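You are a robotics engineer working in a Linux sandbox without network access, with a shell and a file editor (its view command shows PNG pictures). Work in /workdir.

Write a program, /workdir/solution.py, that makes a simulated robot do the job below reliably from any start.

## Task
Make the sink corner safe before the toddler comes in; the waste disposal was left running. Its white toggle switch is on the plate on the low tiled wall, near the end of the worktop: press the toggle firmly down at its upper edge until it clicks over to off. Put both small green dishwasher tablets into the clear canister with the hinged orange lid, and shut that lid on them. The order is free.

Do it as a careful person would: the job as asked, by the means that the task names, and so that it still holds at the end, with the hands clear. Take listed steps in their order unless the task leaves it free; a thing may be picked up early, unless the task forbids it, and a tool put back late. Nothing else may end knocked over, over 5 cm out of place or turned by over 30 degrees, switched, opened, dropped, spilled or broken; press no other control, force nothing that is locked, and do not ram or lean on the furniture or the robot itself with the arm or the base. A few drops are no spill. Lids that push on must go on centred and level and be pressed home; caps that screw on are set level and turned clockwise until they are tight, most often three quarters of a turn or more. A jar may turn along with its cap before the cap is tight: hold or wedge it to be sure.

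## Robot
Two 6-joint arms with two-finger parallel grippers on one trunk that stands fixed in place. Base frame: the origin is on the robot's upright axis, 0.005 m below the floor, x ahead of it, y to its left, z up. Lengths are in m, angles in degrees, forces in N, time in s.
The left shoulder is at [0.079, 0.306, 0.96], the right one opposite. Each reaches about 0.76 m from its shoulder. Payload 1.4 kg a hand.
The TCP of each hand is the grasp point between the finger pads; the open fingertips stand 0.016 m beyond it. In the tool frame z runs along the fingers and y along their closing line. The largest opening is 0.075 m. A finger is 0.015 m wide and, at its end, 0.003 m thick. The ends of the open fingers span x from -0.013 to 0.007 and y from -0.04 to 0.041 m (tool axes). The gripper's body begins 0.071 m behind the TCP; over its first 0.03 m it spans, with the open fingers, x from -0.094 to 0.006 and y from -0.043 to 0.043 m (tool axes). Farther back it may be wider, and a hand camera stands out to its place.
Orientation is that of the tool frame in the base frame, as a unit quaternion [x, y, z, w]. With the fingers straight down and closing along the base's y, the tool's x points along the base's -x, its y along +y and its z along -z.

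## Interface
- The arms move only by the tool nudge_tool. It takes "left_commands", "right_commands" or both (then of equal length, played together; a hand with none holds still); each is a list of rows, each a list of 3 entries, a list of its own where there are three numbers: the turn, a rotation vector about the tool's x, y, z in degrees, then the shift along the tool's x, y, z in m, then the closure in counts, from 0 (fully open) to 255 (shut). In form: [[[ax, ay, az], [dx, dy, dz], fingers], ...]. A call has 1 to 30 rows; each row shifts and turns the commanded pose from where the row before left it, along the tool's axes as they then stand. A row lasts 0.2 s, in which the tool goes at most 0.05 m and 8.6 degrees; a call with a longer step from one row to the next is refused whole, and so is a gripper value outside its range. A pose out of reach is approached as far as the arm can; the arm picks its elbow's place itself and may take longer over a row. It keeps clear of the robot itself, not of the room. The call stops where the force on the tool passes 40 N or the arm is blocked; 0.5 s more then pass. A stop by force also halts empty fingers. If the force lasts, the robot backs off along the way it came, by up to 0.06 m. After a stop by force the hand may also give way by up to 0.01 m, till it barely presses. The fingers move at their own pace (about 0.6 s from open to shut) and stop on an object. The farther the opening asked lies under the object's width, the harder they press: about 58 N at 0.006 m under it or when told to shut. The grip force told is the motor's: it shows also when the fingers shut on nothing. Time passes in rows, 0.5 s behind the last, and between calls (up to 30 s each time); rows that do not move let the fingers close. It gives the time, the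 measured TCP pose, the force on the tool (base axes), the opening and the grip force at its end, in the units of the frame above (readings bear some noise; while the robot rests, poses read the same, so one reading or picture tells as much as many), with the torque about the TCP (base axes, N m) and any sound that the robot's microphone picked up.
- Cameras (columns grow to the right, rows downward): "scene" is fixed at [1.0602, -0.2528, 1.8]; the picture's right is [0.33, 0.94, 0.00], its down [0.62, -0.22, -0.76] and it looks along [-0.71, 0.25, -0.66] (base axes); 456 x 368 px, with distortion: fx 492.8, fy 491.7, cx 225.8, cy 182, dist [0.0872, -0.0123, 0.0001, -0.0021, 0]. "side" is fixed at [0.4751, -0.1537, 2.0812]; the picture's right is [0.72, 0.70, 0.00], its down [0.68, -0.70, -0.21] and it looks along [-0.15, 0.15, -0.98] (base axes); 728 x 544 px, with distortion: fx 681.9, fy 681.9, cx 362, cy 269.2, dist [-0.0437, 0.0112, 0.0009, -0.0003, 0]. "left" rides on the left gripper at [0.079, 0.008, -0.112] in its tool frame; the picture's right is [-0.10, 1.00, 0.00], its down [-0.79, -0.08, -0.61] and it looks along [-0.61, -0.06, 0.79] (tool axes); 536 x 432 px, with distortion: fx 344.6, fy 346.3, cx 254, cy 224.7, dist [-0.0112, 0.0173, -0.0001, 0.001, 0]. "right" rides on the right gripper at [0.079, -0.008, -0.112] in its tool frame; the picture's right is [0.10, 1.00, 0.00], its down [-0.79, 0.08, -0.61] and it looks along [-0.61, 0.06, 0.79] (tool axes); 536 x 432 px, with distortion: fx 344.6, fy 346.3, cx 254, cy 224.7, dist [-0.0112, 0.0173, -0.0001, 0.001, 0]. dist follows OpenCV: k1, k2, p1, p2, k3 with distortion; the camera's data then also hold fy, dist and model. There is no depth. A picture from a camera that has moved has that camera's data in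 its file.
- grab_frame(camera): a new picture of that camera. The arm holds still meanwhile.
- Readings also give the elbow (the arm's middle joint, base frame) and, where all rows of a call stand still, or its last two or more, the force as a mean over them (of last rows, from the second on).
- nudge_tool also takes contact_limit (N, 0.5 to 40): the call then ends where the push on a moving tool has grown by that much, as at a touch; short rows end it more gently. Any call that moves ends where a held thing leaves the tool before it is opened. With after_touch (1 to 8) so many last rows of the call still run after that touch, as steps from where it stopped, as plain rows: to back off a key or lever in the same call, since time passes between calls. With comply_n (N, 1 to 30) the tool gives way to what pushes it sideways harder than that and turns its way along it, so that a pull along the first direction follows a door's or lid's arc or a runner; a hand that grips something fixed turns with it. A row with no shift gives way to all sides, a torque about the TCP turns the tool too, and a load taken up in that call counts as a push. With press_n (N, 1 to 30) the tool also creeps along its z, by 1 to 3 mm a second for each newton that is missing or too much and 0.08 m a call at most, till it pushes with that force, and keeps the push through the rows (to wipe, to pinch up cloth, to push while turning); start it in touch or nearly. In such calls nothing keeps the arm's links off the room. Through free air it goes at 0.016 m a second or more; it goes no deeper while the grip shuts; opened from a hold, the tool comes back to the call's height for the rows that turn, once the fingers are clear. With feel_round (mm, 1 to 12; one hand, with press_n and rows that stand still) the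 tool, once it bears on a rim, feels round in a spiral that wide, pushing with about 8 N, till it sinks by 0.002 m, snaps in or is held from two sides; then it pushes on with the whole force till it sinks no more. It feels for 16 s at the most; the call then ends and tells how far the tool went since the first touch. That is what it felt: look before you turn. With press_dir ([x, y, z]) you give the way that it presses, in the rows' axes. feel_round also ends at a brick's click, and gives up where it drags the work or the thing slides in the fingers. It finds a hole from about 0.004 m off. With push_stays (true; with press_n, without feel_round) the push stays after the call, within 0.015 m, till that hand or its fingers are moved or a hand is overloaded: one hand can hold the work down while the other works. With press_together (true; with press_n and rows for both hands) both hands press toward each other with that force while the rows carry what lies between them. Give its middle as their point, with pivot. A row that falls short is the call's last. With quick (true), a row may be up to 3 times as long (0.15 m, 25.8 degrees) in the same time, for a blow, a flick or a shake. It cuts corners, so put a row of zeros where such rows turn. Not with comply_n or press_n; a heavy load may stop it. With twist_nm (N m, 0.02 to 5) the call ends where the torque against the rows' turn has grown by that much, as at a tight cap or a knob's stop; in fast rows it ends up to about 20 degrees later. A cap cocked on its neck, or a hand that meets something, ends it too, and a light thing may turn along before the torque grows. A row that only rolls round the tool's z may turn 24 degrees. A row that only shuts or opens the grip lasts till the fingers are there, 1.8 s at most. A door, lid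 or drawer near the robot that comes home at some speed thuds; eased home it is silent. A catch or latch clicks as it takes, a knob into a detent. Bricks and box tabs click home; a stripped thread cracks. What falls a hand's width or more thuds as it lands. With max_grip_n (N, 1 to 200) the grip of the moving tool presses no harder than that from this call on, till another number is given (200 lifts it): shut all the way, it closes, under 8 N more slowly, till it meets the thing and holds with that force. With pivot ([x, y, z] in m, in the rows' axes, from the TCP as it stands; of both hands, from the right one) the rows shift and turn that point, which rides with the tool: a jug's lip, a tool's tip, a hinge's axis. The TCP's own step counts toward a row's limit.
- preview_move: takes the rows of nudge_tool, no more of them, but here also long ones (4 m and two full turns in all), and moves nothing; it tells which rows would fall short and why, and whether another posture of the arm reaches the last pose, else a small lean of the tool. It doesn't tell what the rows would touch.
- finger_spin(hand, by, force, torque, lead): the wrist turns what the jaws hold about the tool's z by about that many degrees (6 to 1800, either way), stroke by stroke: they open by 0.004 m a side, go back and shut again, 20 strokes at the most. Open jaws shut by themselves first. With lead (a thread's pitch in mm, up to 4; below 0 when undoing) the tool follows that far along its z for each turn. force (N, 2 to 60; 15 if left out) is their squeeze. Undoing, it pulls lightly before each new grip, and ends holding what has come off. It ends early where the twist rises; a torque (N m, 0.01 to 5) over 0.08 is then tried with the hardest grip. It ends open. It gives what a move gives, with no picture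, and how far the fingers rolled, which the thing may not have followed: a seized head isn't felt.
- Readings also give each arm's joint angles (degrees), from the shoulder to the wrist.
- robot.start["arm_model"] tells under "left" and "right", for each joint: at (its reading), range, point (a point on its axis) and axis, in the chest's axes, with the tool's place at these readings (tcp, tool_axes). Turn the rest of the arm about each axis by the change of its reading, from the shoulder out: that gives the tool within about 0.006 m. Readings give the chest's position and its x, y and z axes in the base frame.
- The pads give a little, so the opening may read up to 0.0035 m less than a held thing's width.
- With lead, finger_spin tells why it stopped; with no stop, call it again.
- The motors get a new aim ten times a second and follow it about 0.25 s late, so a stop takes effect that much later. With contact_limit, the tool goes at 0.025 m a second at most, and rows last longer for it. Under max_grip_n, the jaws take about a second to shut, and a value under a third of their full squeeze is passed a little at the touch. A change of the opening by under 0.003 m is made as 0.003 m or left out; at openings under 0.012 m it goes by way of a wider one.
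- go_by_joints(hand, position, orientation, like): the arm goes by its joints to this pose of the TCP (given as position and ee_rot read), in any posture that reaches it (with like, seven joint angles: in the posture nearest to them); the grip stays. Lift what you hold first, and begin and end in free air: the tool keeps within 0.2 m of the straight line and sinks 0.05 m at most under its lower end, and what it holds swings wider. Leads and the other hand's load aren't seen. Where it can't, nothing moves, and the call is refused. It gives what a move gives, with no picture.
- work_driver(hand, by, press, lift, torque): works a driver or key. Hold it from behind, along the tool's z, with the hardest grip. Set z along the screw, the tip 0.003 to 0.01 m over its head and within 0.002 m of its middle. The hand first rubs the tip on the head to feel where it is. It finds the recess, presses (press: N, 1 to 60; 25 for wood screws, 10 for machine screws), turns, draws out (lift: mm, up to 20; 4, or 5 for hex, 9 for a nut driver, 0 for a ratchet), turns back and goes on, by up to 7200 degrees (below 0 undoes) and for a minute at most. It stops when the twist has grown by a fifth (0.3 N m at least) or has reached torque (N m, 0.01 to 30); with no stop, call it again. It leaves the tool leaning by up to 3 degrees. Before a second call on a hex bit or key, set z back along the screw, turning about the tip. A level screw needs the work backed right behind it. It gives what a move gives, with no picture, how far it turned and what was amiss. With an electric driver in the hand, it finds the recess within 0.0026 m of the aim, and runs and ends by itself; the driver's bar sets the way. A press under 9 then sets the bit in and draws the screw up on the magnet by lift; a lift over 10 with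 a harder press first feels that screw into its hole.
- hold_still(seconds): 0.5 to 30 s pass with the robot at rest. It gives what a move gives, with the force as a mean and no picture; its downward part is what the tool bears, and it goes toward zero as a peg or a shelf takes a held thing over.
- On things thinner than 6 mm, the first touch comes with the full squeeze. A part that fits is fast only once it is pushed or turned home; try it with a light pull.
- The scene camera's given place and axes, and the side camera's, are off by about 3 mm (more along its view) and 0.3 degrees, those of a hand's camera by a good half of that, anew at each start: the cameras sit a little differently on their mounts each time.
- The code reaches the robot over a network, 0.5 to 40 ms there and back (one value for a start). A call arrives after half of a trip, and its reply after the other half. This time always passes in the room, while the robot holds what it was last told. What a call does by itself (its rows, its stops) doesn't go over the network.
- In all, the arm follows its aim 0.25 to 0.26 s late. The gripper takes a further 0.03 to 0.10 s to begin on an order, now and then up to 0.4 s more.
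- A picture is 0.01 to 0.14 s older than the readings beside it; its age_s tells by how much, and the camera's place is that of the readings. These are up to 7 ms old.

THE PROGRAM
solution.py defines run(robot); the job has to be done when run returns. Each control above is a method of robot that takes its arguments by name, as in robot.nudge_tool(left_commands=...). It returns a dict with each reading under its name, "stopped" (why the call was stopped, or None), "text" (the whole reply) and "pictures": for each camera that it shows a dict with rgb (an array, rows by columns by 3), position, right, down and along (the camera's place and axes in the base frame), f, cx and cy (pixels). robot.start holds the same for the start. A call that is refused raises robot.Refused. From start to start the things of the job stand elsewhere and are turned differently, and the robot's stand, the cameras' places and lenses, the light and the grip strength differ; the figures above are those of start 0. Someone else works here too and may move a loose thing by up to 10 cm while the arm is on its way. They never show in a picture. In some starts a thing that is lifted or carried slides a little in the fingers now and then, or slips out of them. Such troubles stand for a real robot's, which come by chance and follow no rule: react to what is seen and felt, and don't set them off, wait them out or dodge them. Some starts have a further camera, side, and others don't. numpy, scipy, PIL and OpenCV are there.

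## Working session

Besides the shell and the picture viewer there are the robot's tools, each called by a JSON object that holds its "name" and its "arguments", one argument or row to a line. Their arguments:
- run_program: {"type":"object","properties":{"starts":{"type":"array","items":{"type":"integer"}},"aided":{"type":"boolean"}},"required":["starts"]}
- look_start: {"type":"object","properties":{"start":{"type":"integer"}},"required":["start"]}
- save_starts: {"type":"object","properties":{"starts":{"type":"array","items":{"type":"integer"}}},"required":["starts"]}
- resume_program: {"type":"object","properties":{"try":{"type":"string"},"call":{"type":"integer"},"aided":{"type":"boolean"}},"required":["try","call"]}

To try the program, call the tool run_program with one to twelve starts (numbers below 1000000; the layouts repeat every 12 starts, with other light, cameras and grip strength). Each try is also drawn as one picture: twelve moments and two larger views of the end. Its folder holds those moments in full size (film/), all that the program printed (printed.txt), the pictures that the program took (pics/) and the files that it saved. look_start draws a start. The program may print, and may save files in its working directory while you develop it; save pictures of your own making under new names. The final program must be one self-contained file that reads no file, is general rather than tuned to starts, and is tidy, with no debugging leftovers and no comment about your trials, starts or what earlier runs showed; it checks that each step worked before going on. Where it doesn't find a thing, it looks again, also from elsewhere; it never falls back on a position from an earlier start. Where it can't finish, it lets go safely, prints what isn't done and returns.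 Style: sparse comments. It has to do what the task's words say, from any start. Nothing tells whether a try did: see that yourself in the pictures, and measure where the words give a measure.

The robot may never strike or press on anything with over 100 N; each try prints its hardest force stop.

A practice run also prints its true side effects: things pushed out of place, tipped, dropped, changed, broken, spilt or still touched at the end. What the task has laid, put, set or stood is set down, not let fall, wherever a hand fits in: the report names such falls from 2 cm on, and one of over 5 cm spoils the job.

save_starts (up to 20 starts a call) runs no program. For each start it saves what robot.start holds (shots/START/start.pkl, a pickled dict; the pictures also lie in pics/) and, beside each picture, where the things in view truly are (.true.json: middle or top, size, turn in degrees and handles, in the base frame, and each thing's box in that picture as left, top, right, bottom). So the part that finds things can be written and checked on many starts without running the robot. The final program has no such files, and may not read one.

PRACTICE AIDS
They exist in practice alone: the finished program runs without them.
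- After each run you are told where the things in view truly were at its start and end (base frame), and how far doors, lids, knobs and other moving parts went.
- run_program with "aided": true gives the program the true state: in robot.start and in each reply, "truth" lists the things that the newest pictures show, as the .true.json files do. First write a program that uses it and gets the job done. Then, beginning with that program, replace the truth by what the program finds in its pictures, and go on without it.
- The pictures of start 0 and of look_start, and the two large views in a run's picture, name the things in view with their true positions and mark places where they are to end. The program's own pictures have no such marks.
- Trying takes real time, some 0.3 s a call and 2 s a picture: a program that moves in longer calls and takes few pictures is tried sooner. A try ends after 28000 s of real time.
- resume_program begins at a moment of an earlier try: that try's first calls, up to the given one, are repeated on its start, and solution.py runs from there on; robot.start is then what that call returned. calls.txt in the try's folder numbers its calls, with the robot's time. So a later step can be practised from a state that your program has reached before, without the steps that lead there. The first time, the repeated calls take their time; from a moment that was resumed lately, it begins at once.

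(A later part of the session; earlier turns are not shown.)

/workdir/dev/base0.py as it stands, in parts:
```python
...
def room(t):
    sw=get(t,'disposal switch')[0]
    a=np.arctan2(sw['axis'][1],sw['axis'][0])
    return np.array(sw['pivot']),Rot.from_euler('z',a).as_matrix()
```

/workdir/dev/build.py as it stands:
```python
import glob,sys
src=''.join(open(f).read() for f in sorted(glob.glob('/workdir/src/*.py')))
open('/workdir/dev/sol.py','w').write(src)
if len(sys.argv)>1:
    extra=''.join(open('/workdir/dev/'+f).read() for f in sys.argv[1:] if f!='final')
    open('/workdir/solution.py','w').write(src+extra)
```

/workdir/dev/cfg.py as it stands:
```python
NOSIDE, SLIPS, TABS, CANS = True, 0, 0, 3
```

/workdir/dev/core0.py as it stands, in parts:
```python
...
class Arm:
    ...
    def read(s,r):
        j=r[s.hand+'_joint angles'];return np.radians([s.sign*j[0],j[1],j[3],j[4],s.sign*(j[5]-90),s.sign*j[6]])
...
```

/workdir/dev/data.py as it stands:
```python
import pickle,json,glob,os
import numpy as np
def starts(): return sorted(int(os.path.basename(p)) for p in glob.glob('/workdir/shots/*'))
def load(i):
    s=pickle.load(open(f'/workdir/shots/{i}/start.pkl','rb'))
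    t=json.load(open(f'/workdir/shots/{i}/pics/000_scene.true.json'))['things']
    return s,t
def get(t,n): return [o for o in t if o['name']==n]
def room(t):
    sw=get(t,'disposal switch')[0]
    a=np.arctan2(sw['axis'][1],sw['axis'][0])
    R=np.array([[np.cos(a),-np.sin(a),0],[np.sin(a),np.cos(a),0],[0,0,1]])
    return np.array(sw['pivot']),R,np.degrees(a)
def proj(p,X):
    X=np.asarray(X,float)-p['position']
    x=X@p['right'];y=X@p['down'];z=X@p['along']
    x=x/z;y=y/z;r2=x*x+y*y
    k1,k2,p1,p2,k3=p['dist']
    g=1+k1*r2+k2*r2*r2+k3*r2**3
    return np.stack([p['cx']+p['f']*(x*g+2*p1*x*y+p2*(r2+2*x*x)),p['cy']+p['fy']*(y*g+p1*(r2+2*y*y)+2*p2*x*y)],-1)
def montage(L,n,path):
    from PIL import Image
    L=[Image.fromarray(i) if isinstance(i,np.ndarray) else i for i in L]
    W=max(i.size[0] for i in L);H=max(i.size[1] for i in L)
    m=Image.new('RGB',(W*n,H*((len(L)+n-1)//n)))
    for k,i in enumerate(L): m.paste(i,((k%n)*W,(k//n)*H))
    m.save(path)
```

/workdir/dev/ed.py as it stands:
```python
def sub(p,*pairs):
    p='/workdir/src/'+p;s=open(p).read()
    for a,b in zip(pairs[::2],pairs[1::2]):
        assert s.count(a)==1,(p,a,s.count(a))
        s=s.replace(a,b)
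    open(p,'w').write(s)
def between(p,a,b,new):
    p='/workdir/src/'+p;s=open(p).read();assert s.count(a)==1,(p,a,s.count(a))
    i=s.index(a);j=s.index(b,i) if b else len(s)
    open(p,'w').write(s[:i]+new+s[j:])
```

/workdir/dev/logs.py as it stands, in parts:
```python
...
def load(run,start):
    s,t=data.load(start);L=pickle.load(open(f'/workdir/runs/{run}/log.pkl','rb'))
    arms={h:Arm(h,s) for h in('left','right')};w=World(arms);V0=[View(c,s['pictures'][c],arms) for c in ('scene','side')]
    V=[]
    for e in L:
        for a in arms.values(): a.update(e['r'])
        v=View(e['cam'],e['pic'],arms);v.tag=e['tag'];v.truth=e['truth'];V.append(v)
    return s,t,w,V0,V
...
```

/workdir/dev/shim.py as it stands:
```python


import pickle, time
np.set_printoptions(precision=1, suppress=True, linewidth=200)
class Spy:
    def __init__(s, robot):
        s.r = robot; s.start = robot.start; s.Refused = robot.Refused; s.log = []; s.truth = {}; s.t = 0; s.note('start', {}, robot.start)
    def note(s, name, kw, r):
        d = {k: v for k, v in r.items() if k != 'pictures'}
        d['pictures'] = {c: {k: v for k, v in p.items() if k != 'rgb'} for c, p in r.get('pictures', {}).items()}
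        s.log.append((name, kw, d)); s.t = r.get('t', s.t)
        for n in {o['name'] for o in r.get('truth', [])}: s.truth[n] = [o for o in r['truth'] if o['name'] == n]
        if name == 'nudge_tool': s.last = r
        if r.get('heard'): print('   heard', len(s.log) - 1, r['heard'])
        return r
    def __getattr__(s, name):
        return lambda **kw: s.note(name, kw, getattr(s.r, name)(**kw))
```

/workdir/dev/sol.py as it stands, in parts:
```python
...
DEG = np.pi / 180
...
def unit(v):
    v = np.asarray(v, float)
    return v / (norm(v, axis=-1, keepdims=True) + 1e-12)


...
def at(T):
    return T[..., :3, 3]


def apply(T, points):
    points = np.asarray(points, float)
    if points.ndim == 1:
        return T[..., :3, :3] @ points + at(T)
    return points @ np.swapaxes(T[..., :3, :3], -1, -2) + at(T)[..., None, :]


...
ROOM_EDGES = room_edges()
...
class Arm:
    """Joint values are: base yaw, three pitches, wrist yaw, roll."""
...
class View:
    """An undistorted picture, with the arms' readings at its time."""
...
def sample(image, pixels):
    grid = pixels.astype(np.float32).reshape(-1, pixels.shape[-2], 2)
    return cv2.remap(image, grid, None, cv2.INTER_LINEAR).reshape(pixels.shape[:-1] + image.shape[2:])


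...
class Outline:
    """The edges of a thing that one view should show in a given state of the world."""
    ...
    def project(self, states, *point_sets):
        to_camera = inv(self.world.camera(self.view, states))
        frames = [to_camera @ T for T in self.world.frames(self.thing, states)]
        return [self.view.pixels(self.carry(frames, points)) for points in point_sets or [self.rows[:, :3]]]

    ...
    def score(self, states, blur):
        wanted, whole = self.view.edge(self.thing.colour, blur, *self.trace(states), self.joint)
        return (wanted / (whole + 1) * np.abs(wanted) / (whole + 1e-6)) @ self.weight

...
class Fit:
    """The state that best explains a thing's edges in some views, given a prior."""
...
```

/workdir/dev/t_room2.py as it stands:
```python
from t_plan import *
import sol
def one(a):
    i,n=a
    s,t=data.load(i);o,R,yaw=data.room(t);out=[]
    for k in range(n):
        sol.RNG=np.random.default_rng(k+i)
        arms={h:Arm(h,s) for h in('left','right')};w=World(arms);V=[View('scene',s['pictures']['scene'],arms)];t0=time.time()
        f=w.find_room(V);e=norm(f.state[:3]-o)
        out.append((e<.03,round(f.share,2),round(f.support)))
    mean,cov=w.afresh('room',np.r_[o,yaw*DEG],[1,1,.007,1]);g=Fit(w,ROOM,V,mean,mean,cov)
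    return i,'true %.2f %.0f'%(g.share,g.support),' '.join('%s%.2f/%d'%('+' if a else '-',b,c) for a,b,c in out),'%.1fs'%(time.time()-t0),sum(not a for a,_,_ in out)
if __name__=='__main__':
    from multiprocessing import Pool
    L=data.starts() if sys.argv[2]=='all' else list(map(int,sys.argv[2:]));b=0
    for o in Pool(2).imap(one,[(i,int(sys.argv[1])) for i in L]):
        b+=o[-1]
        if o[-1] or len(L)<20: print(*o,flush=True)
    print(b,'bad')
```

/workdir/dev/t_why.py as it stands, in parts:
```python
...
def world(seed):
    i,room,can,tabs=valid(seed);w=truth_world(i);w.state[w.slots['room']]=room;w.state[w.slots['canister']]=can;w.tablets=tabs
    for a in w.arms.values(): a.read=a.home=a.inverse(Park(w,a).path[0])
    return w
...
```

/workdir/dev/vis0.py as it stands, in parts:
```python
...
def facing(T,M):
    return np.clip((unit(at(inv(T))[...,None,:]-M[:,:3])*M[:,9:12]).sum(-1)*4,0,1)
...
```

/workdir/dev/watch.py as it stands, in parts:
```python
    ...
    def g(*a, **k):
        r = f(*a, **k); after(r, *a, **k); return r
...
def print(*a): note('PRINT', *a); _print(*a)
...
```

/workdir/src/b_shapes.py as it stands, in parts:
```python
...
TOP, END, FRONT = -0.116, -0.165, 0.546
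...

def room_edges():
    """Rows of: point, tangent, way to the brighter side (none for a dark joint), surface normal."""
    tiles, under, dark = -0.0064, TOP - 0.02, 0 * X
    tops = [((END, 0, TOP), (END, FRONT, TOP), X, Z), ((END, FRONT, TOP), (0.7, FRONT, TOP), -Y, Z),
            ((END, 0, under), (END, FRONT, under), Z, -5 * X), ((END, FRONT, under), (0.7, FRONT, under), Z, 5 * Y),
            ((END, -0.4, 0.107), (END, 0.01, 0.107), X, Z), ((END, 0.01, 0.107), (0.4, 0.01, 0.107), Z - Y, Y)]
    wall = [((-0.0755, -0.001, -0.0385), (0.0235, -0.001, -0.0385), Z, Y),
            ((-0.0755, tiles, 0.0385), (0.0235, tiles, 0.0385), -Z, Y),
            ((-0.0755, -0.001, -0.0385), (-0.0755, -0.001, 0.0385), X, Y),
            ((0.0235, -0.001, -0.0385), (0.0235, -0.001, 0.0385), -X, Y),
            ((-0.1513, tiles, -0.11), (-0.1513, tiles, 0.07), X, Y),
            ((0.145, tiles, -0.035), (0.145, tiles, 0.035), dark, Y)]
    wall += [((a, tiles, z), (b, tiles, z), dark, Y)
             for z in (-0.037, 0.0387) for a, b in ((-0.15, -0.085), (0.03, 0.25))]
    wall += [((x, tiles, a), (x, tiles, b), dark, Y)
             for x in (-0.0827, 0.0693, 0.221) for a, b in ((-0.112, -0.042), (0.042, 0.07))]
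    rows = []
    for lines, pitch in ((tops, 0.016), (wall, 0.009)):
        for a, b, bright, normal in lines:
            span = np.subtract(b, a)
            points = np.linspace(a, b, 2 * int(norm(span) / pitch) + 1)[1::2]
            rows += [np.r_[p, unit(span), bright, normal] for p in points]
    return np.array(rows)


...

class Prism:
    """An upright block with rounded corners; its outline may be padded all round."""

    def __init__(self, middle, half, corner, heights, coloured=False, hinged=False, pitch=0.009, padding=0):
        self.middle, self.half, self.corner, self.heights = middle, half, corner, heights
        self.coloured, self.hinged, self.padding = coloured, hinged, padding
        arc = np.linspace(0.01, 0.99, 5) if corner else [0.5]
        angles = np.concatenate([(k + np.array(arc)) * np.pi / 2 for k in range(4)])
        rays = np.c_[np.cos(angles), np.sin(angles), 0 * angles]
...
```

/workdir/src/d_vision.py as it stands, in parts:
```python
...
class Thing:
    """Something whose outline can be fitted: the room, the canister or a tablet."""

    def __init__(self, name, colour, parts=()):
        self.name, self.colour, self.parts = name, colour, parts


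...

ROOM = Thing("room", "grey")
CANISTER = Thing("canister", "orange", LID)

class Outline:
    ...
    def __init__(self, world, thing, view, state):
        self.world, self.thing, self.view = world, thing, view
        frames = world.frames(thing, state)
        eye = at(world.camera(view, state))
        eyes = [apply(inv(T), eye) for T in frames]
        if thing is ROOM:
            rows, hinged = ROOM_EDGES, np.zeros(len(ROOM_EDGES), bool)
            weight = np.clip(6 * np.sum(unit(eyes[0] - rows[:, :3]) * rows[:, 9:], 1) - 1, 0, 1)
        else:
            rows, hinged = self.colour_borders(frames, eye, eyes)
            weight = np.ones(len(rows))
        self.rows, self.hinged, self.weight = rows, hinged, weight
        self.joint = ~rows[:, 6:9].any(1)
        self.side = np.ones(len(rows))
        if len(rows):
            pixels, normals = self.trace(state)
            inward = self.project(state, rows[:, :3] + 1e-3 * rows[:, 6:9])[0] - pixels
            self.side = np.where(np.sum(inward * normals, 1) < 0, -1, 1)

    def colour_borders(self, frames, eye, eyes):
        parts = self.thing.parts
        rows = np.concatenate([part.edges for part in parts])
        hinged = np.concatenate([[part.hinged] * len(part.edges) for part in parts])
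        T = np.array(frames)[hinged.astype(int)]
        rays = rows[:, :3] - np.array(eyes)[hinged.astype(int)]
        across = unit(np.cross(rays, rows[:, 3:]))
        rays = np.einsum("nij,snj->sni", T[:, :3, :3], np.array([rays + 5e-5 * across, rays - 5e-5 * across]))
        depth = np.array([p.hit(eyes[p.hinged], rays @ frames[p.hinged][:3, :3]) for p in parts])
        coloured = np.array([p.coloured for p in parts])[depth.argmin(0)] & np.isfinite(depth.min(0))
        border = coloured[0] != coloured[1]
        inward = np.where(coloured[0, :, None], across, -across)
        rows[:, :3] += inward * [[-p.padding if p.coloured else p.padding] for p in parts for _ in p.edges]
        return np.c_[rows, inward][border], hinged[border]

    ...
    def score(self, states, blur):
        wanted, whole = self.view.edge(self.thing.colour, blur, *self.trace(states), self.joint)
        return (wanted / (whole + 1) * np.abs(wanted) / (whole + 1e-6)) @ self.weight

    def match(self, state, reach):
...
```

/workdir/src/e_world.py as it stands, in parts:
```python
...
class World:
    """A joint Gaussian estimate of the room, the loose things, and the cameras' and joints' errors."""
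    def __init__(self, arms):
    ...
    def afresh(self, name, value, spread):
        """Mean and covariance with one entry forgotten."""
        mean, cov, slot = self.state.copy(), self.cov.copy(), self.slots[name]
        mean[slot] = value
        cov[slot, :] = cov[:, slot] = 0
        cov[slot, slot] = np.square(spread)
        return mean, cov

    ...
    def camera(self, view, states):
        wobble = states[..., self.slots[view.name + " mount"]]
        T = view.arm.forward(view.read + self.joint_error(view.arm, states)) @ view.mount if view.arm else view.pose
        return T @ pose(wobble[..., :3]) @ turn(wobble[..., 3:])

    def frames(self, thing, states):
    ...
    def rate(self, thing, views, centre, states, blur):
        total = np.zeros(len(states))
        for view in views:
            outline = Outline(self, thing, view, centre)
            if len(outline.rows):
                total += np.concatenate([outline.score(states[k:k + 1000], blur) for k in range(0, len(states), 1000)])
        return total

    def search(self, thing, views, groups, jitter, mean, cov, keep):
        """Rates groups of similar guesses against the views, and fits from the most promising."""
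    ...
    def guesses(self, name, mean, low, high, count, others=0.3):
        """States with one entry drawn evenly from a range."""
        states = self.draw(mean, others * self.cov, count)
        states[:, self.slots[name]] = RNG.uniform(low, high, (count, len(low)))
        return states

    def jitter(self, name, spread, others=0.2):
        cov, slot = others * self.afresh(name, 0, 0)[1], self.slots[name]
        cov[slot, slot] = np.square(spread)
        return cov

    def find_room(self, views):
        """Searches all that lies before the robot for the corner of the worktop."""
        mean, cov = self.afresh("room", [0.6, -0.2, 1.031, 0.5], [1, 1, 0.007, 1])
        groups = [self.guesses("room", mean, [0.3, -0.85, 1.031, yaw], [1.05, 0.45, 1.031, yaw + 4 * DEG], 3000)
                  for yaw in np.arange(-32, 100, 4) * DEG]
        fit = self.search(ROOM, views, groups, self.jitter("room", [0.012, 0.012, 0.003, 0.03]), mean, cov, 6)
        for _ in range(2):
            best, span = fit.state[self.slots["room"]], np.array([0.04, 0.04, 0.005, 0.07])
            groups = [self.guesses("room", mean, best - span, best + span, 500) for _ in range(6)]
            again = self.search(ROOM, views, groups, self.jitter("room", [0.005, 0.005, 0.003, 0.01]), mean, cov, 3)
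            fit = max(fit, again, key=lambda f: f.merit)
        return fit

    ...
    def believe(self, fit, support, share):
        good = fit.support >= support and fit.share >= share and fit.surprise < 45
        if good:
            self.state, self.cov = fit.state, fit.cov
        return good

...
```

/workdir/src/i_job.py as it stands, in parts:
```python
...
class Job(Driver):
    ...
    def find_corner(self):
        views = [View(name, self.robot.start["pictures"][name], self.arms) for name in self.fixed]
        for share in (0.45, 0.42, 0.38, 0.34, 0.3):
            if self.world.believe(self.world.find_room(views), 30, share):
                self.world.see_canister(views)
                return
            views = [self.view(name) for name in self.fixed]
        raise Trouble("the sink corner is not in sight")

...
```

View /workdir/pics/a.png

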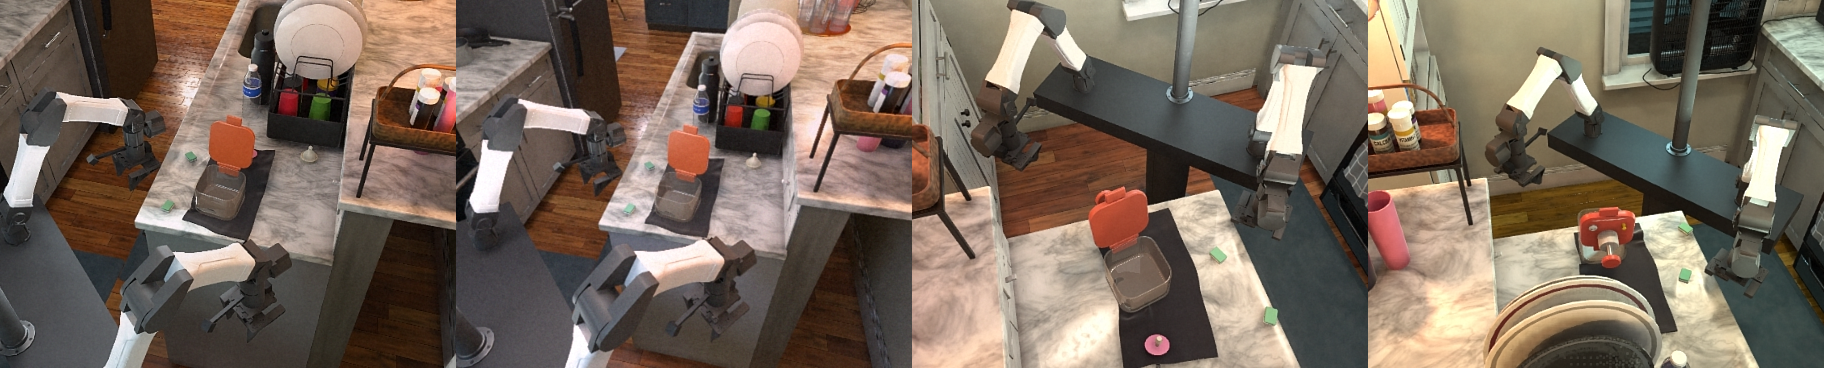

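```bash
cd /workdir/dev && export OMP_NUM_THREADS=1 && PYTHONPATH=. python3 - <<'E'
from ed import *
sub('d_vision.py','''        frames = world.frames(thing, state)
        eye = at(world.camera(view, state))
        eyes = [apply(inv(T), eye) for T in frames]
        if thing is ROOM:
            rows, hinged = ROOM_EDGES, np.zeros(len(ROOM_EDGES), bool)
            weight = np.clip(6 * np.sum(unit(eyes[0] - rows[:, :3]) * rows[:, 9:], 1) - 1, 0, 1)
        else:
            rows, hinged = self.colour_borders(frames, eye, eyes)
            weight = np.ones(len(rows))
        self.rows, self.hinged, self.weight = rows, hinged, weight
''','''        if thing is ROOM:
            rows, hinged = ROOM_EDGES, np.zeros(len(ROOM_EDGES), bool)
        else:
            rows, hinged = self.colour_borders(world.frames(thing, state), at(world.camera(view, state)))
        self.rows, self.hinged = rows, hinged
        self.weight = self.facing(state)
''','''    def colour_borders(self, frames, eye, eyes):
        parts = self.thing.parts
''','''    def facing(self, states):
        """Edges of the room count less on a surface that is seen at a grazing angle."""
        if self.thing is not ROOM:
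            return np.ones(len(self.rows))
        eye = at(inv(self.world.frames(ROOM, states)[0]) @ self.world.camera(self.view, states))
        points, normals = self.rows[:, :3], self.rows[:, 9:]
        distance = cdist(np.atleast_2d(eye), points).reshape(eye.shape[:-1] + (-1,))
        return np.clip(6 * (eye @ normals.T - np.sum(points * normals, 1)) / distance - 1, 0, 1)

    def colour_borders(self, frames, eye):
        parts, eyes = self.thing.parts, [apply(inv(T), eye) for T in frames]
''','''        return (wanted / (whole + 1) * np.abs(wanted) / (whole + 1e-6)) @ self.weight
''','''        return np.sum(wanted / (whole + 1) * np.abs(wanted) / (whole + 1e-6) * self.facing(states), -1)
''')
E
python3 build.py; python3 t_room2.py 6 40 500008 999906 999901
```

```text
40 true 0.65 74 -0.24/79 -0.24/79 +0.65/74 -0.24/79 -0.24/79 -0.24/79 6.9s 5
500008 true 0.66 74 -0.25/83 -0.26/84 -0.25/84 -0.25/83 -0.28/63 +0.66/74 6.9s 5
999906 true 0.65 50 -0.30/48 -0.18/42 -0.22/45 -0.19/43 -0.18/42 -0.18/41 7.6s 6
999901 true 0.74 58 +0.76/59 +0.76/59 +0.76/58 +0.76/58 +0.76/58 +0.76/58 7.0s 0
16 bad
```

```bash
cd /workdir/dev && export OMP_NUM_THREADS=1 && python3 - <<'E'
from t_plan import *
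L=[]
for i in (40,500008,999906,999901):
    s,t=data.load(i);o,R,yaw=data.room(t)
    arms={h:Arm(h,s) for h in('left','right')};w=World(arms);V=[View('scene',s['pictures']['scene'],arms)]
    mean,cov=w.afresh('room',np.r_[o,yaw*DEG],[1,1,.007,1]);g=Fit(w,ROOM,V,mean,mean,cov);f=w.find_room(V)
    im=cv2.resize(V[0].rgb.astype(np.uint8),None,fx=1.5,fy=1.5)
    for x,c in((g,(0,255,0)),(f,(255,0,0))):
        O=Outline(w,ROOM,V[0],x.state);p=O.project(x.state)[0];inside=sample(V[0].valid,p)
        print(i,x.state[:4],[O.score(x.state[None],b).round() for b in(6,3,2)],'inside',(O.weight*inside).sum().round())
        for q,wt in zip(p,O.weight):
            if wt>.3: cv2.circle(im,(int(q[0]*1.5),int(q[1]*1.5)),1,c,-1)
    for d in(.005,.01,.02): print('   ',d,[np.median(w.rate(ROOM,V,g.state,w.guesses('room',g.state,g.state[:4]-[d,d,0,2*DEG],g.state[:4]+[d,d,0,2*DEG],200),b)).round() for b in(6,3)])
    G=w.guesses("room", mean, [0.3, -0.85, 1.031, -.5], [1.05, 0.45, 1.031, 1.7], 100000);print('   random',[np.sort(w.rate(ROOM,V,g.state,G,b))[[-1,-10,-100,-1000]].round() for b in(6,3)])
    L.append(im)
data.montage(L,2,'/workdir/pics/a.png')
E
```

```text
40 [ 0.82 -0.18  1.03  0.72] [array([68.]), array([75.]), array([75.])] inside 137.0
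40 [ 1.01 -0.02  1.04  1.11] [array([94.]), array([102.]), array([90.])] inside 323.0
    0.005 [np.float64(67.0), np.float64(71.0)]
    0.01 [np.float64(66.0), np.float64(70.0)]
    0.02 [np.float64(60.0), np.float64(62.0)]
   random [array([98., 87., 76., 55.]), array([96., 78., 62., 42.])]
500008 [ 0.82 -0.18  1.02  0.72] [array([78.]), array([83.]), array([81.])] inside 140.0
500008 [ 0.84 -0.15  1.04  0.87] [array([96.]), array([100.]), array([89.])] inside 238.0
    0.005 [np.float64(77.0), np.float64(79.0)]
    0.01 [np.float64(75.0), np.float64(78.0)]
    0.02 [np.float64(71.0), np.float64(67.0)]
   random [array([134., 110.,  90.,  58.]), array([101.,  93.,  72.,  45.])]
999906 [ 0.78 -0.04  1.03  0.73] [array([46.]), array([48.]), array([48.])] inside 79.0
999906 [ 0.38 -0.26  1.03 -0.4 ] [array([81.]), array([73.]), array([59.])] inside 290.0
    0.005 [np.float64(46.0), np.float64(46.0)]
    0.01 [np.float64(45.0), np.float64(44.0)]
    0.02 [np.float64(44.0), np.float64(38.0)]
   random [array([78., 64., 45., 31.]), array([57., 45., 36., 24.])]
999901 [ 0.78 -0.06  1.02  0.85] [array([55.]), array([55.]), array([56.])] inside 80.0
999901 [ 0.79 -0.06  1.03  0.85] [array([55.]), array([55.]), array([54.])] inside 79.0
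    0.005 [np.float64(54.0), np.float64(54.0)]
    0.01 [np.float64(55.0), np.float64(53.0)]
    0.02 [np.float64(54.0), np.float64(47.0)]
   random [array([72., 64., 51., 35.]), array([55., 50., 42., 28.])]
```

View /workdir/pics/a.png

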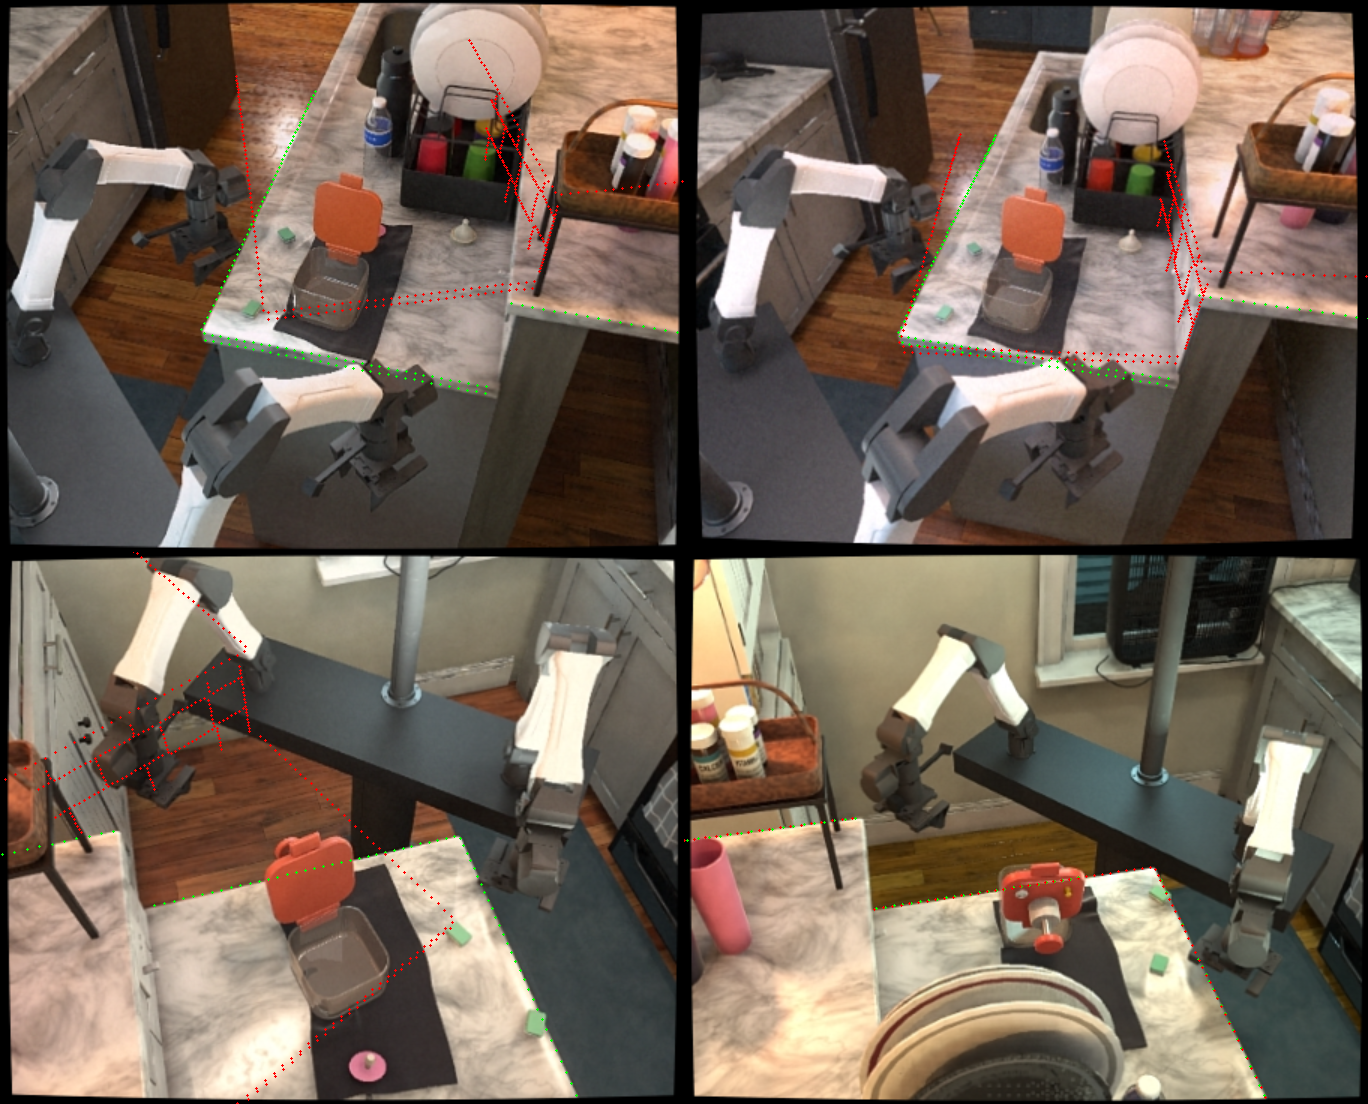

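```bash
cd /workdir/dev && export OMP_NUM_THREADS=1 && PYTHONPATH=. python3 - <<'E'
from ed import *
between('d_vision.py','    def facing(self, states):','    def colour_borders','')
sub('d_vision.py','''        if thing is ROOM:
            rows, hinged = ROOM_EDGES, np.zeros(len(ROOM_EDGES), bool)
        else:
            rows, hinged = self.colour_borders(world.frames(thing, state), at(world.camera(view, state)))
        self.rows, self.hinged = rows, hinged
        self.weight = self.facing(state)
''','''        frames, eye = world.frames(thing, state), at(world.camera(view, state))
        if thing.name == "room":
            rows, hinged = thing.parts, np.zeros(len(thing.parts), bool)
            facing = np.sum(unit(apply(inv(frames[0]), eye) - rows[:, :3]) * rows[:, 9:], 1)
            weight = np.clip(6 * facing - 1, 0, 1)
        else:
            rows, hinged = self.colour_borders(frames, eye)
            weight = np.ones(len(rows))
        self.rows, self.hinged, self.weight = rows, hinged, weight
''','''        return np.sum(wanted / (whole + 1) * np.abs(wanted) / (whole + 1e-6) * self.facing(states), -1)
''','''        return (wanted / (whole + 1) * np.abs(wanted) / (whole + 1e-6)) @ self.weight
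''','ROOM = Thing("room", "grey")\n','''WORKTOP = Thing("room", "grey", WORKTOP_EDGES)
ROOM = Thing("room", "grey", np.r_[WORKTOP_EDGES, WALL_EDGES])
''','def __init__(self, name, colour, parts=()):','def __init__(self, name, colour, parts):')
between('b_shapes.py','def room_edges():','class Prism:','''def edge_points(pitch, lines):
    """Rows of: point, tangent, way to the brighter side (none for a dark joint), surface normal."""
    return np.array([np.r_[point, unit(np.subtract(b, a)), bright, normal] for a, b, bright, normal in lines
                     for point in np.linspace(a, b, 2 * int(norm(np.subtract(b, a)) / pitch) + 1)[1::2]])


TILES, UNDER, JOINT = -0.0064, TOP - 0.02, 0 * X
WORKTOP_EDGES = edge_points(0.016, [
    ((END, 0, TOP), (END, FRONT, TOP), X, Z), ((END, FRONT, TOP), (0.7, FRONT, TOP), -Y, Z),
    ((END, 0, UNDER), (END, FRONT, UNDER), Z, -5 * X), ((END, FRONT, UNDER), (0.7, FRONT, UNDER), Z, 5 * Y),
    ((END, -0.4, 0.107), (END, 0.01, 0.107), X, Z), ((END, 0.01, 0.107), (0.4, 0.01, 0.107), Z - Y, Y)])
WALL_EDGES = edge_points(0.009, [
    ((-0.0755, -0.001, -0.0385), (0.0235, -0.001, -0.0385), Z, Y),
    ((-0.0755, TILES, 0.0385), (0.0235, TILES, 0.0385), -Z, Y),
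    ((-0.0755, -0.001, -0.0385), (-0.0755, -0.001, 0.0385), X, Y),
    ((0.0235, -0.001, -0.0385), (0.0235, -0.001, 0.0385), -X, Y),
    ((-0.1513, TILES, -0.11), (-0.1513, TILES, 0.07), X, Y),
    ((0.145, TILES, -0.035), (0.145, TILES, 0.035), JOINT, Y),
    *(((a, TILES, z), (b, TILES, z), JOINT, Y) for z in (-0.037, 0.0387) for a, b in ((-0.15, -0.085), (0.03, 0.25))),
    *(((x, TILES, a), (x, TILES, b), JOINT, Y)
      for x in (-0.0827, 0.0693, 0.221) for a, b in ((-0.112, -0.042), (0.042, 0.07)))])


''')
sub('e_world.py','''        if thing is ROOM:
            return [T]''','''        if thing.name == "room":
            return [T]''',
'''        fit = self.search(ROOM, views, groups, self.jitter("room", [0.012, 0.012, 0.003, 0.03]), mean, cov, 6)
''','''        rough = self.search(WORKTOP, views, groups, self.jitter("room", [0.012, 0.012, 0.003, 0.03]), mean, cov, 6)
        fit = Fit(self, ROOM, views, rough.state, mean, cov)
''','yaw + 4 * DEG], 3000)','yaw + 4 * DEG], 6000)')
E
python3 build.py; timeout 570 python3 t_room2.py 2 all
```

```text
4 true 0.46 84 -0.42/29 +0.46/83 6.7s 1
1 bad
```

{"name": "save_starts", "arguments": {
  "starts": [700000,700001,700002,700003,700004,700005,700006,700007,700008,700009,700010,700011,700012,700013,700014,700015,700016,700017,700018,700019]
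}}

```text
shots/700000: start.pkl, pics/000_scene.true.json, pics/000_right.true.json, pics/000_left.true.json, pics/000_side.true.json
shots/700001: start.pkl, pics/000_scene.true.json, pics/000_right.true.json, pics/000_left.true.json, pics/000_side.true.json
shots/700002: start.pkl, pics/000_scene.true.json, pics/000_right.true.json, pics/000_left.true.json, pics/000_side.true.json
shots/700003: start.pkl, pics/000_scene.true.json, pics/000_right.true.json, pics/000_left.true.json, pics/000_side.true.json
shots/700004: start.pkl, pics/000_scene.true.json, pics/000_right.true.json, pics/000_left.true.json, pics/000_side.true.json
shots/700005: start.pkl, pics/000_scene.true.json, pics/000_right.true.json, pics/000_left.true.json, pics/000_side.true.json
shots/700006: start.pkl, pics/000_scene.true.json, pics/000_right.true.json, pics/000_left.true.json, pics/000_side.true.json
shots/700007: start.pkl, pics/000_scene.true.json, pics/000_right.true.json, pics/000_left.true.json, pics/000_side.true.json
shots/700008: start.pkl, pics/000_scene.true.json, pics/000_right.true.json, pics/000_left.true.json, pics/000_side.true.json
shots/700009: start.pkl, pics/000_scene.true.json, pics/000_right.true.json, pics/000_left.true.json, pics/000_side.true.json
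shots/700010: start.pkl, pics/000_scene.true.json, pics/000_right.true.json, pics/000_left.true.json, pics/000_side.true.json
shots/700011: start.pkl, pics/000_scene.true.json, pics/000_right.true.json, pics/000_left.true.json, pics/000_side.true.json
shots/700012: start.pkl, pics/000_scene.true.json, pics/000_right.true.json, pics/000_left.true.json, pics/000_side.true.json
shots/700013: start.pkl, pics/000_scene.true.json, pics/000_right.true.json, pics/000_left.true.json, pics/000_side.true.json
shots/700014: start.pkl, pics/000_scene.true.json, pics/000_right.true.json, pics/000_left.true.json, pics/000_side.true.json
shots/700015: start.pkl, pics/000_scene.true.json, pics/000_right.true.json, pics/000_left.true.json, pics/000_side.true.json
shots/700016: start.pkl, pics/000_scene.true.json, pics/000_right.true.json, pics/000_left.true.json, pics/000_side.true.json
shots/700017: start.pkl, pics/000_scene.true.json, pics/000_right.true.json, pics/000_left.true.json, pics/000_side.true.json
shots/700018: start.pkl, pics/000_scene.true.json, pics/000_right.true.json, pics/000_left.true.json, pics/000_side.true.json
shots/700019: start.pkl, pics/000_scene.true.json, pics/000_right.true.json, pics/000_left.true.json, pics/000_side.true.json
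```

{"name": "save_starts", "arguments": {
  "starts": [700020,700021,700022,700023,700024,700025,700026,700027,700028,700029,700030,700031,700032,700033,700034,700035,700036,700037,700038,700039]
}}

```text
shots/700020: start.pkl, pics/000_scene.true.json, pics/000_right.true.json, pics/000_left.true.json, pics/000_side.true.json
shots/700021: start.pkl, pics/000_scene.true.json, pics/000_right.true.json, pics/000_left.true.json, pics/000_side.true.json
shots/700022: start.pkl, pics/000_scene.true.json, pics/000_right.true.json, pics/000_left.true.json, pics/000_side.true.json
shots/700023: start.pkl, pics/000_scene.true.json, pics/000_right.true.json, pics/000_left.true.json, pics/000_side.true.json
shots/700024: start.pkl, pics/000_scene.true.json, pics/000_right.true.json, pics/000_left.true.json, pics/000_side.true.json
shots/700025: start.pkl, pics/000_scene.true.json, pics/000_right.true.json, pics/000_left.true.json, pics/000_side.true.json
shots/700026: start.pkl, pics/000_scene.true.json, pics/000_right.true.json, pics/000_left.true.json, pics/000_side.true.json
shots/700027: start.pkl, pics/000_scene.true.json, pics/000_right.true.json, pics/000_left.true.json, pics/000_side.true.json
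shots/700028: start.pkl, pics/000_scene.true.json, pics/000_right.true.json, pics/000_left.true.json, pics/000_side.true.json
shots/700029: start.pkl, pics/000_scene.true.json, pics/000_right.true.json, pics/000_left.true.json, pics/000_side.true.json
shots/700030: start.pkl, pics/000_scene.true.json, pics/000_right.true.json, pics/000_left.true.json, pics/000_side.true.json
shots/700031: start.pkl, pics/000_scene.true.json, pics/000_right.true.json, pics/000_left.true.json, pics/000_side.true.json
shots/700032: start.pkl, pics/000_scene.true.json, pics/000_right.true.json, pics/000_left.true.json, pics/000_side.true.json
shots/700033: start.pkl, pics/000_scene.true.json, pics/000_right.true.json, pics/000_left.true.json, pics/000_side.true.json
shots/700034: start.pkl, pics/000_scene.true.json, pics/000_right.true.json, pics/000_left.true.json, pics/000_side.true.json
shots/700035: start.pkl, pics/000_scene.true.json, pics/000_right.true.json, pics/000_left.true.json, pics/000_side.true.json
shots/700036: start.pkl, pics/000_scene.true.json, pics/000_right.true.json, pics/000_left.true.json, pics/000_side.true.json
shots/700037: start.pkl, pics/000_scene.true.json, pics/000_right.true.json, pics/000_left.true.json, pics/000_side.true.json
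shots/700038: start.pkl, pics/000_scene.true.json, pics/000_right.true.json, pics/000_left.true.json, pics/000_side.true.json
shots/700039: start.pkl, pics/000_scene.true.json, pics/000_right.true.json, pics/000_left.true.json, pics/000_side.true.json
```

```bash
cd /workdir/dev && export OMP_NUM_THREADS=1 && python3 t_room2.py 5 4 4 | head -1; timeout 500 python3 t_room2.py 2 $(seq 700000 700039); python3 -c "
import data
print(sum('side' in data.load(i)[0]['pictures'] for i in data.starts()),len(data.starts()))"
```

```text
4 true 0.46 84 -0.42/29 +0.46/83 +0.46/84 +0.46/83 +0.46/83 6.8s 1
700002 true 0.74 49 +0.74/50 -0.32/35 7.6s 1
700008 true 0.68 169 -0.21/68 -0.24/69 6.2s 2
700026 true 0.59 158 -0.21/53 +0.59/158 5.8s 1
4 bad
120 120Traceback (most recent call last):
  File "/workdir/dev/t_room2.py", line 18, in <module>
    if o[-1] or len(L)<20: print(*o,flush=True)
                           ~~~~~^^^^^^^^^^^^^^^
BrokenPipeError: [Errno 32] Broken pipe
Exception ignored on flushing sys.stdout:
BrokenPipeError: [Errno 32] Broken pipe
```

```bash
cd /workdir/dev && export OMP_NUM_THREADS=1 && python3 - <<'E'
from t_plan import *
import sol
L=[]
for i,k in ((4,0),(700002,1),(700008,0),(700026,0)):
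    s,t=data.load(i);o,R,yaw=data.room(t);sol.RNG=np.random.default_rng(k+i)
    arms={h:Arm(h,s) for h in('left','right')};w=World(arms);V=[View('scene',s['pictures']['scene'],arms)]
    f=w.find_room(V);mean,cov=w.afresh('room',np.r_[o,yaw*DEG],[1,1,.007,1]);g=Fit(w,ROOM,V,mean,mean,cov)
    im=cv2.resize(V[0].rgb.astype(np.uint8),None,fx=1.3,fy=1.3)
    for x,c in((g,(0,255,0)),(f,(255,0,0))):
        O=Outline(w,WORKTOP,V[0],x.state);p=O.project(x.state)[0];inside=sample(V[0].valid,p);h=Fit(w,WORKTOP,V,x.state,mean,cov)
        print(i,x.state[:4],[O.score(x.state[None],b).round() for b in(6,3,2)],'inside',(O.weight*inside).sum().round(),'fit %.0f %.2f %.0f'%(h.support,h.share,h.merit))
        for q,wt in zip(p,O.weight):
            if wt>.3: cv2.circle(im,(int(q[0]*1.3),int(q[1]*1.3)),1,c,-1)
    for d in(.02,): print('   ',d,[np.median(w.rate(WORKTOP,V,g.state,w.guesses('room',g.state,g.state[:4]-[d,d,0,2*DEG],g.state[:4]+[d,d,0,2*DEG],200),b)).round() for b in(6,3)])
    G=w.guesses("room", mean, [0.3, -0.85, 1.031, -.5], [1.05, 0.45, 1.031, 1.7], 200000);print('   random',[np.sort(w.rate(WORKTOP,V,g.state,G,b))[[-1,-10,-100,-1000]].round() for b in(6,3)])
    L.append(im)
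data.montage(L,2,'/workdir/pics/a.png')
E
```

```text
4 [ 0.53 -0.35  1.04 -0.07] [array([58.]), array([51.]), array([49.])] inside 91.0 fit 47 0.57 31
4 [ 0.37 -0.67  1.03 -0.09] [array([43.]), array([37.]), array([32.])] inside 67.0 fit 28 0.46 16
    0.02 [np.float64(55.0), np.float64(37.0)]
   random [array([69., 63., 50., 34.]), array([56., 47., 37., 24.])]
700002 [ 0.48 -0.33  1.04 -0.06] [array([50.]), array([51.]), array([52.])] inside 67.0 fit 49 0.74 36
700002 [0.26 0.09 1.03 1.27] [array([61.]), array([64.]), array([60.])] inside 113.0 fit 35 0.32 12
    0.02 [np.float64(47.0), np.float64(41.0)]
   random [array([61., 58., 48., 35.]), array([54., 50., 40., 28.])]
700008 [ 0.48 -0.26  1.02  0.01] [array([62.]), array([45.]), array([49.])] inside 124.0 fit 50 0.55 32
700008 [ 0.52 -0.62  1.03 -0.23] [array([76.]), array([76.]), array([68.])] inside 164.0 fit 49 0.31 17
    0.02 [np.float64(58.0), np.float64(36.0)]
   random [array([88., 82., 73., 58.]), array([85., 72., 58., 43.])]
700026 [ 0.7  -0.1   1.03  0.73] [array([75.]), array([65.]), array([66.])] inside 142.0 fit 60 0.53 37
700026 [ 0.41 -0.24  1.04  0.64] [array([59.]), array([64.]), array([70.])] inside 175.0 fit 26 0.25 5
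    0.02 [np.float64(71.0), np.float64(52.0)]
   random [array([92., 88., 79., 64.]), array([78., 71., 60., 47.])]
```

View /workdir/pics/a.png

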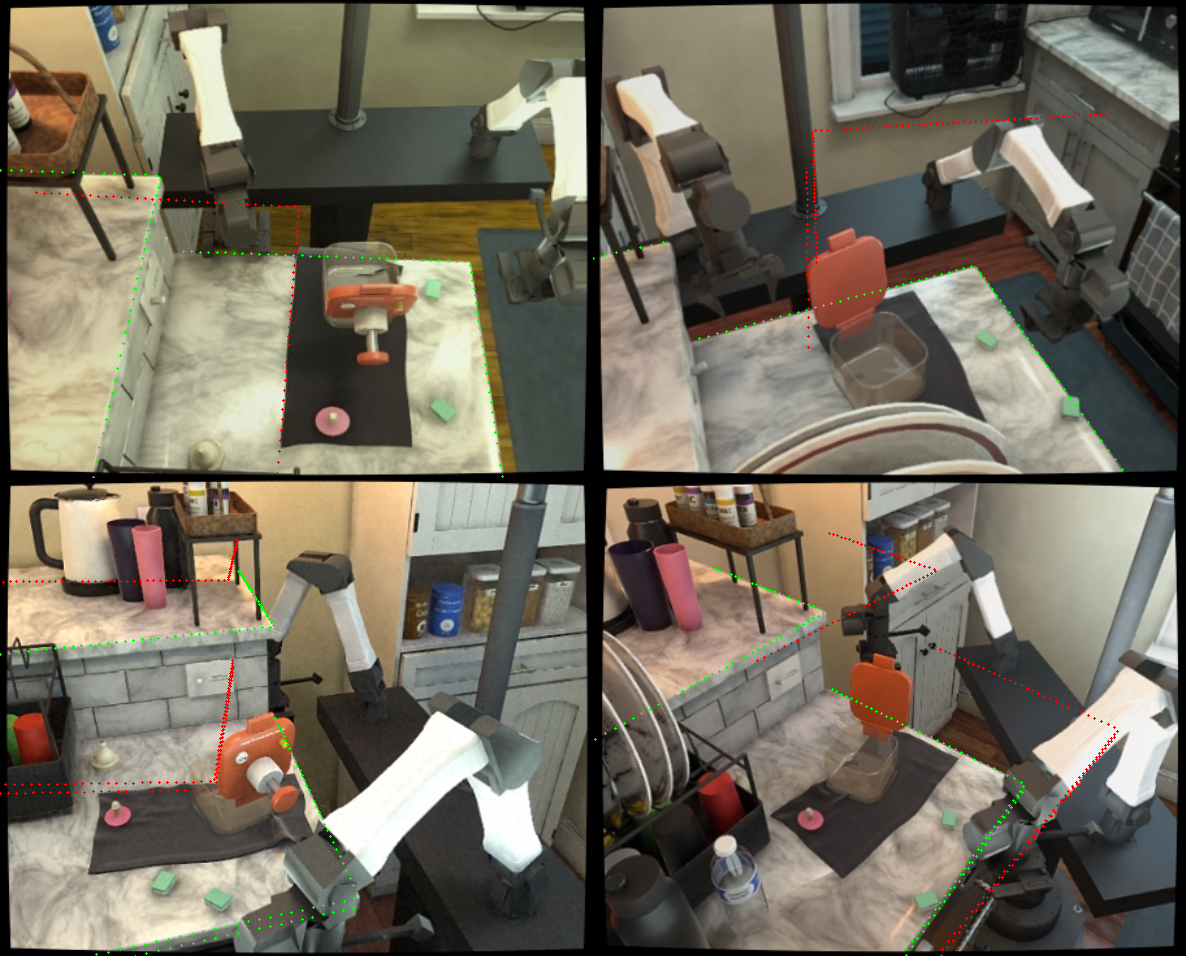

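```bash
cd /workdir/dev && export OMP_NUM_THREADS=1 && PYTHONPATH=. python3 - <<'E'
from ed import *
between('e_world.py','    def find_room(self, views):','        for _ in range(2):','''    def plausible(self, states):
        """Those states in which the robot stands clear of the worktop, but within reach of it."""
        to_room = inv(self.frames(ROOM, states)[0])
        x, y, _ = apply(to_room, np.linspace([0.2, -0.4, 0], [0.2, 0.4, 0], 9)).T
        shoulders = apply(to_room, [arm.base for arm in self.arms.values()])
        reach = np.max([norm(shoulders - spot, axis=2).min(1) for spot in (0 * Y, FRONT * Y)], 0)
        return states[((x < END) | (y > FRONT)).all(0) & (reach < 0.85)]

    def find_room(self, views):
        """Searches all that lies before the robot for the corner of the worktop."""
        mean, cov = self.afresh("room", [0.6, -0.2, 1.031, 0.5], [1, 1, 0.007, 1])
        groups = [self.guesses("room", mean, [0.3, -0.9, 1.031, yaw], [0.95, 0.6, 1.031, yaw + 4 * DEG], 10000)
                  for yaw in np.arange(-32, 100, 4) * DEG]
        groups = [group for group in map(self.plausible, groups) if len(group)]
        jitter = self.jitter("room", [0.012, 0.012, 0.003, 0.03])
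        rough = [self.search(thing, views, groups, jitter, mean, cov, 8).state for thing in (WORKTOP, ROOM)]
        fit = max((Fit(self, ROOM, views, state, mean, cov) for state in rough), key=lambda f: f.merit)
''')
sub('i_job.py','''        for share in (0.45, 0.42, 0.38, 0.34, 0.3):
            if self.world.believe(self.world.find_room(views), 30, share):
''','''        fits = []
        for support, share in np.linspace([48, 0.5], [30, 0.33], 6):
            fits.append(self.world.find_room(views))
            if self.world.believe(max(fits, key=lambda fit: fit.merit), support, share):
''')
E
python3 build.py; nohup python3 t_room2.py 2 all > /tmp/room.txt 2>&1 & sleep 575
```

```text
(no output)
```

```bash
for i in $(seq 57); do grep -q bad /tmp/room.txt && break; sleep 10; done; cat /tmp/room.txt
```

```text
(no output)
```

```bash
for i in $(seq 57); do grep -q bad /tmp/room.txt && break; sleep 10; done; cat /tmp/room.txt
```

```text
0 bad
```

```bash
cd /workdir/dev && echo "NOSIDE, SLIPS, TABS, CANS = True, 1, 1, 1" > cfg.py && python3 build.py shim.py watch.py upset.py cfg.py && python3 -c "import ast;ast.parse(open('/workdir/solution.py').read())"
```

```text
(no output)
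```

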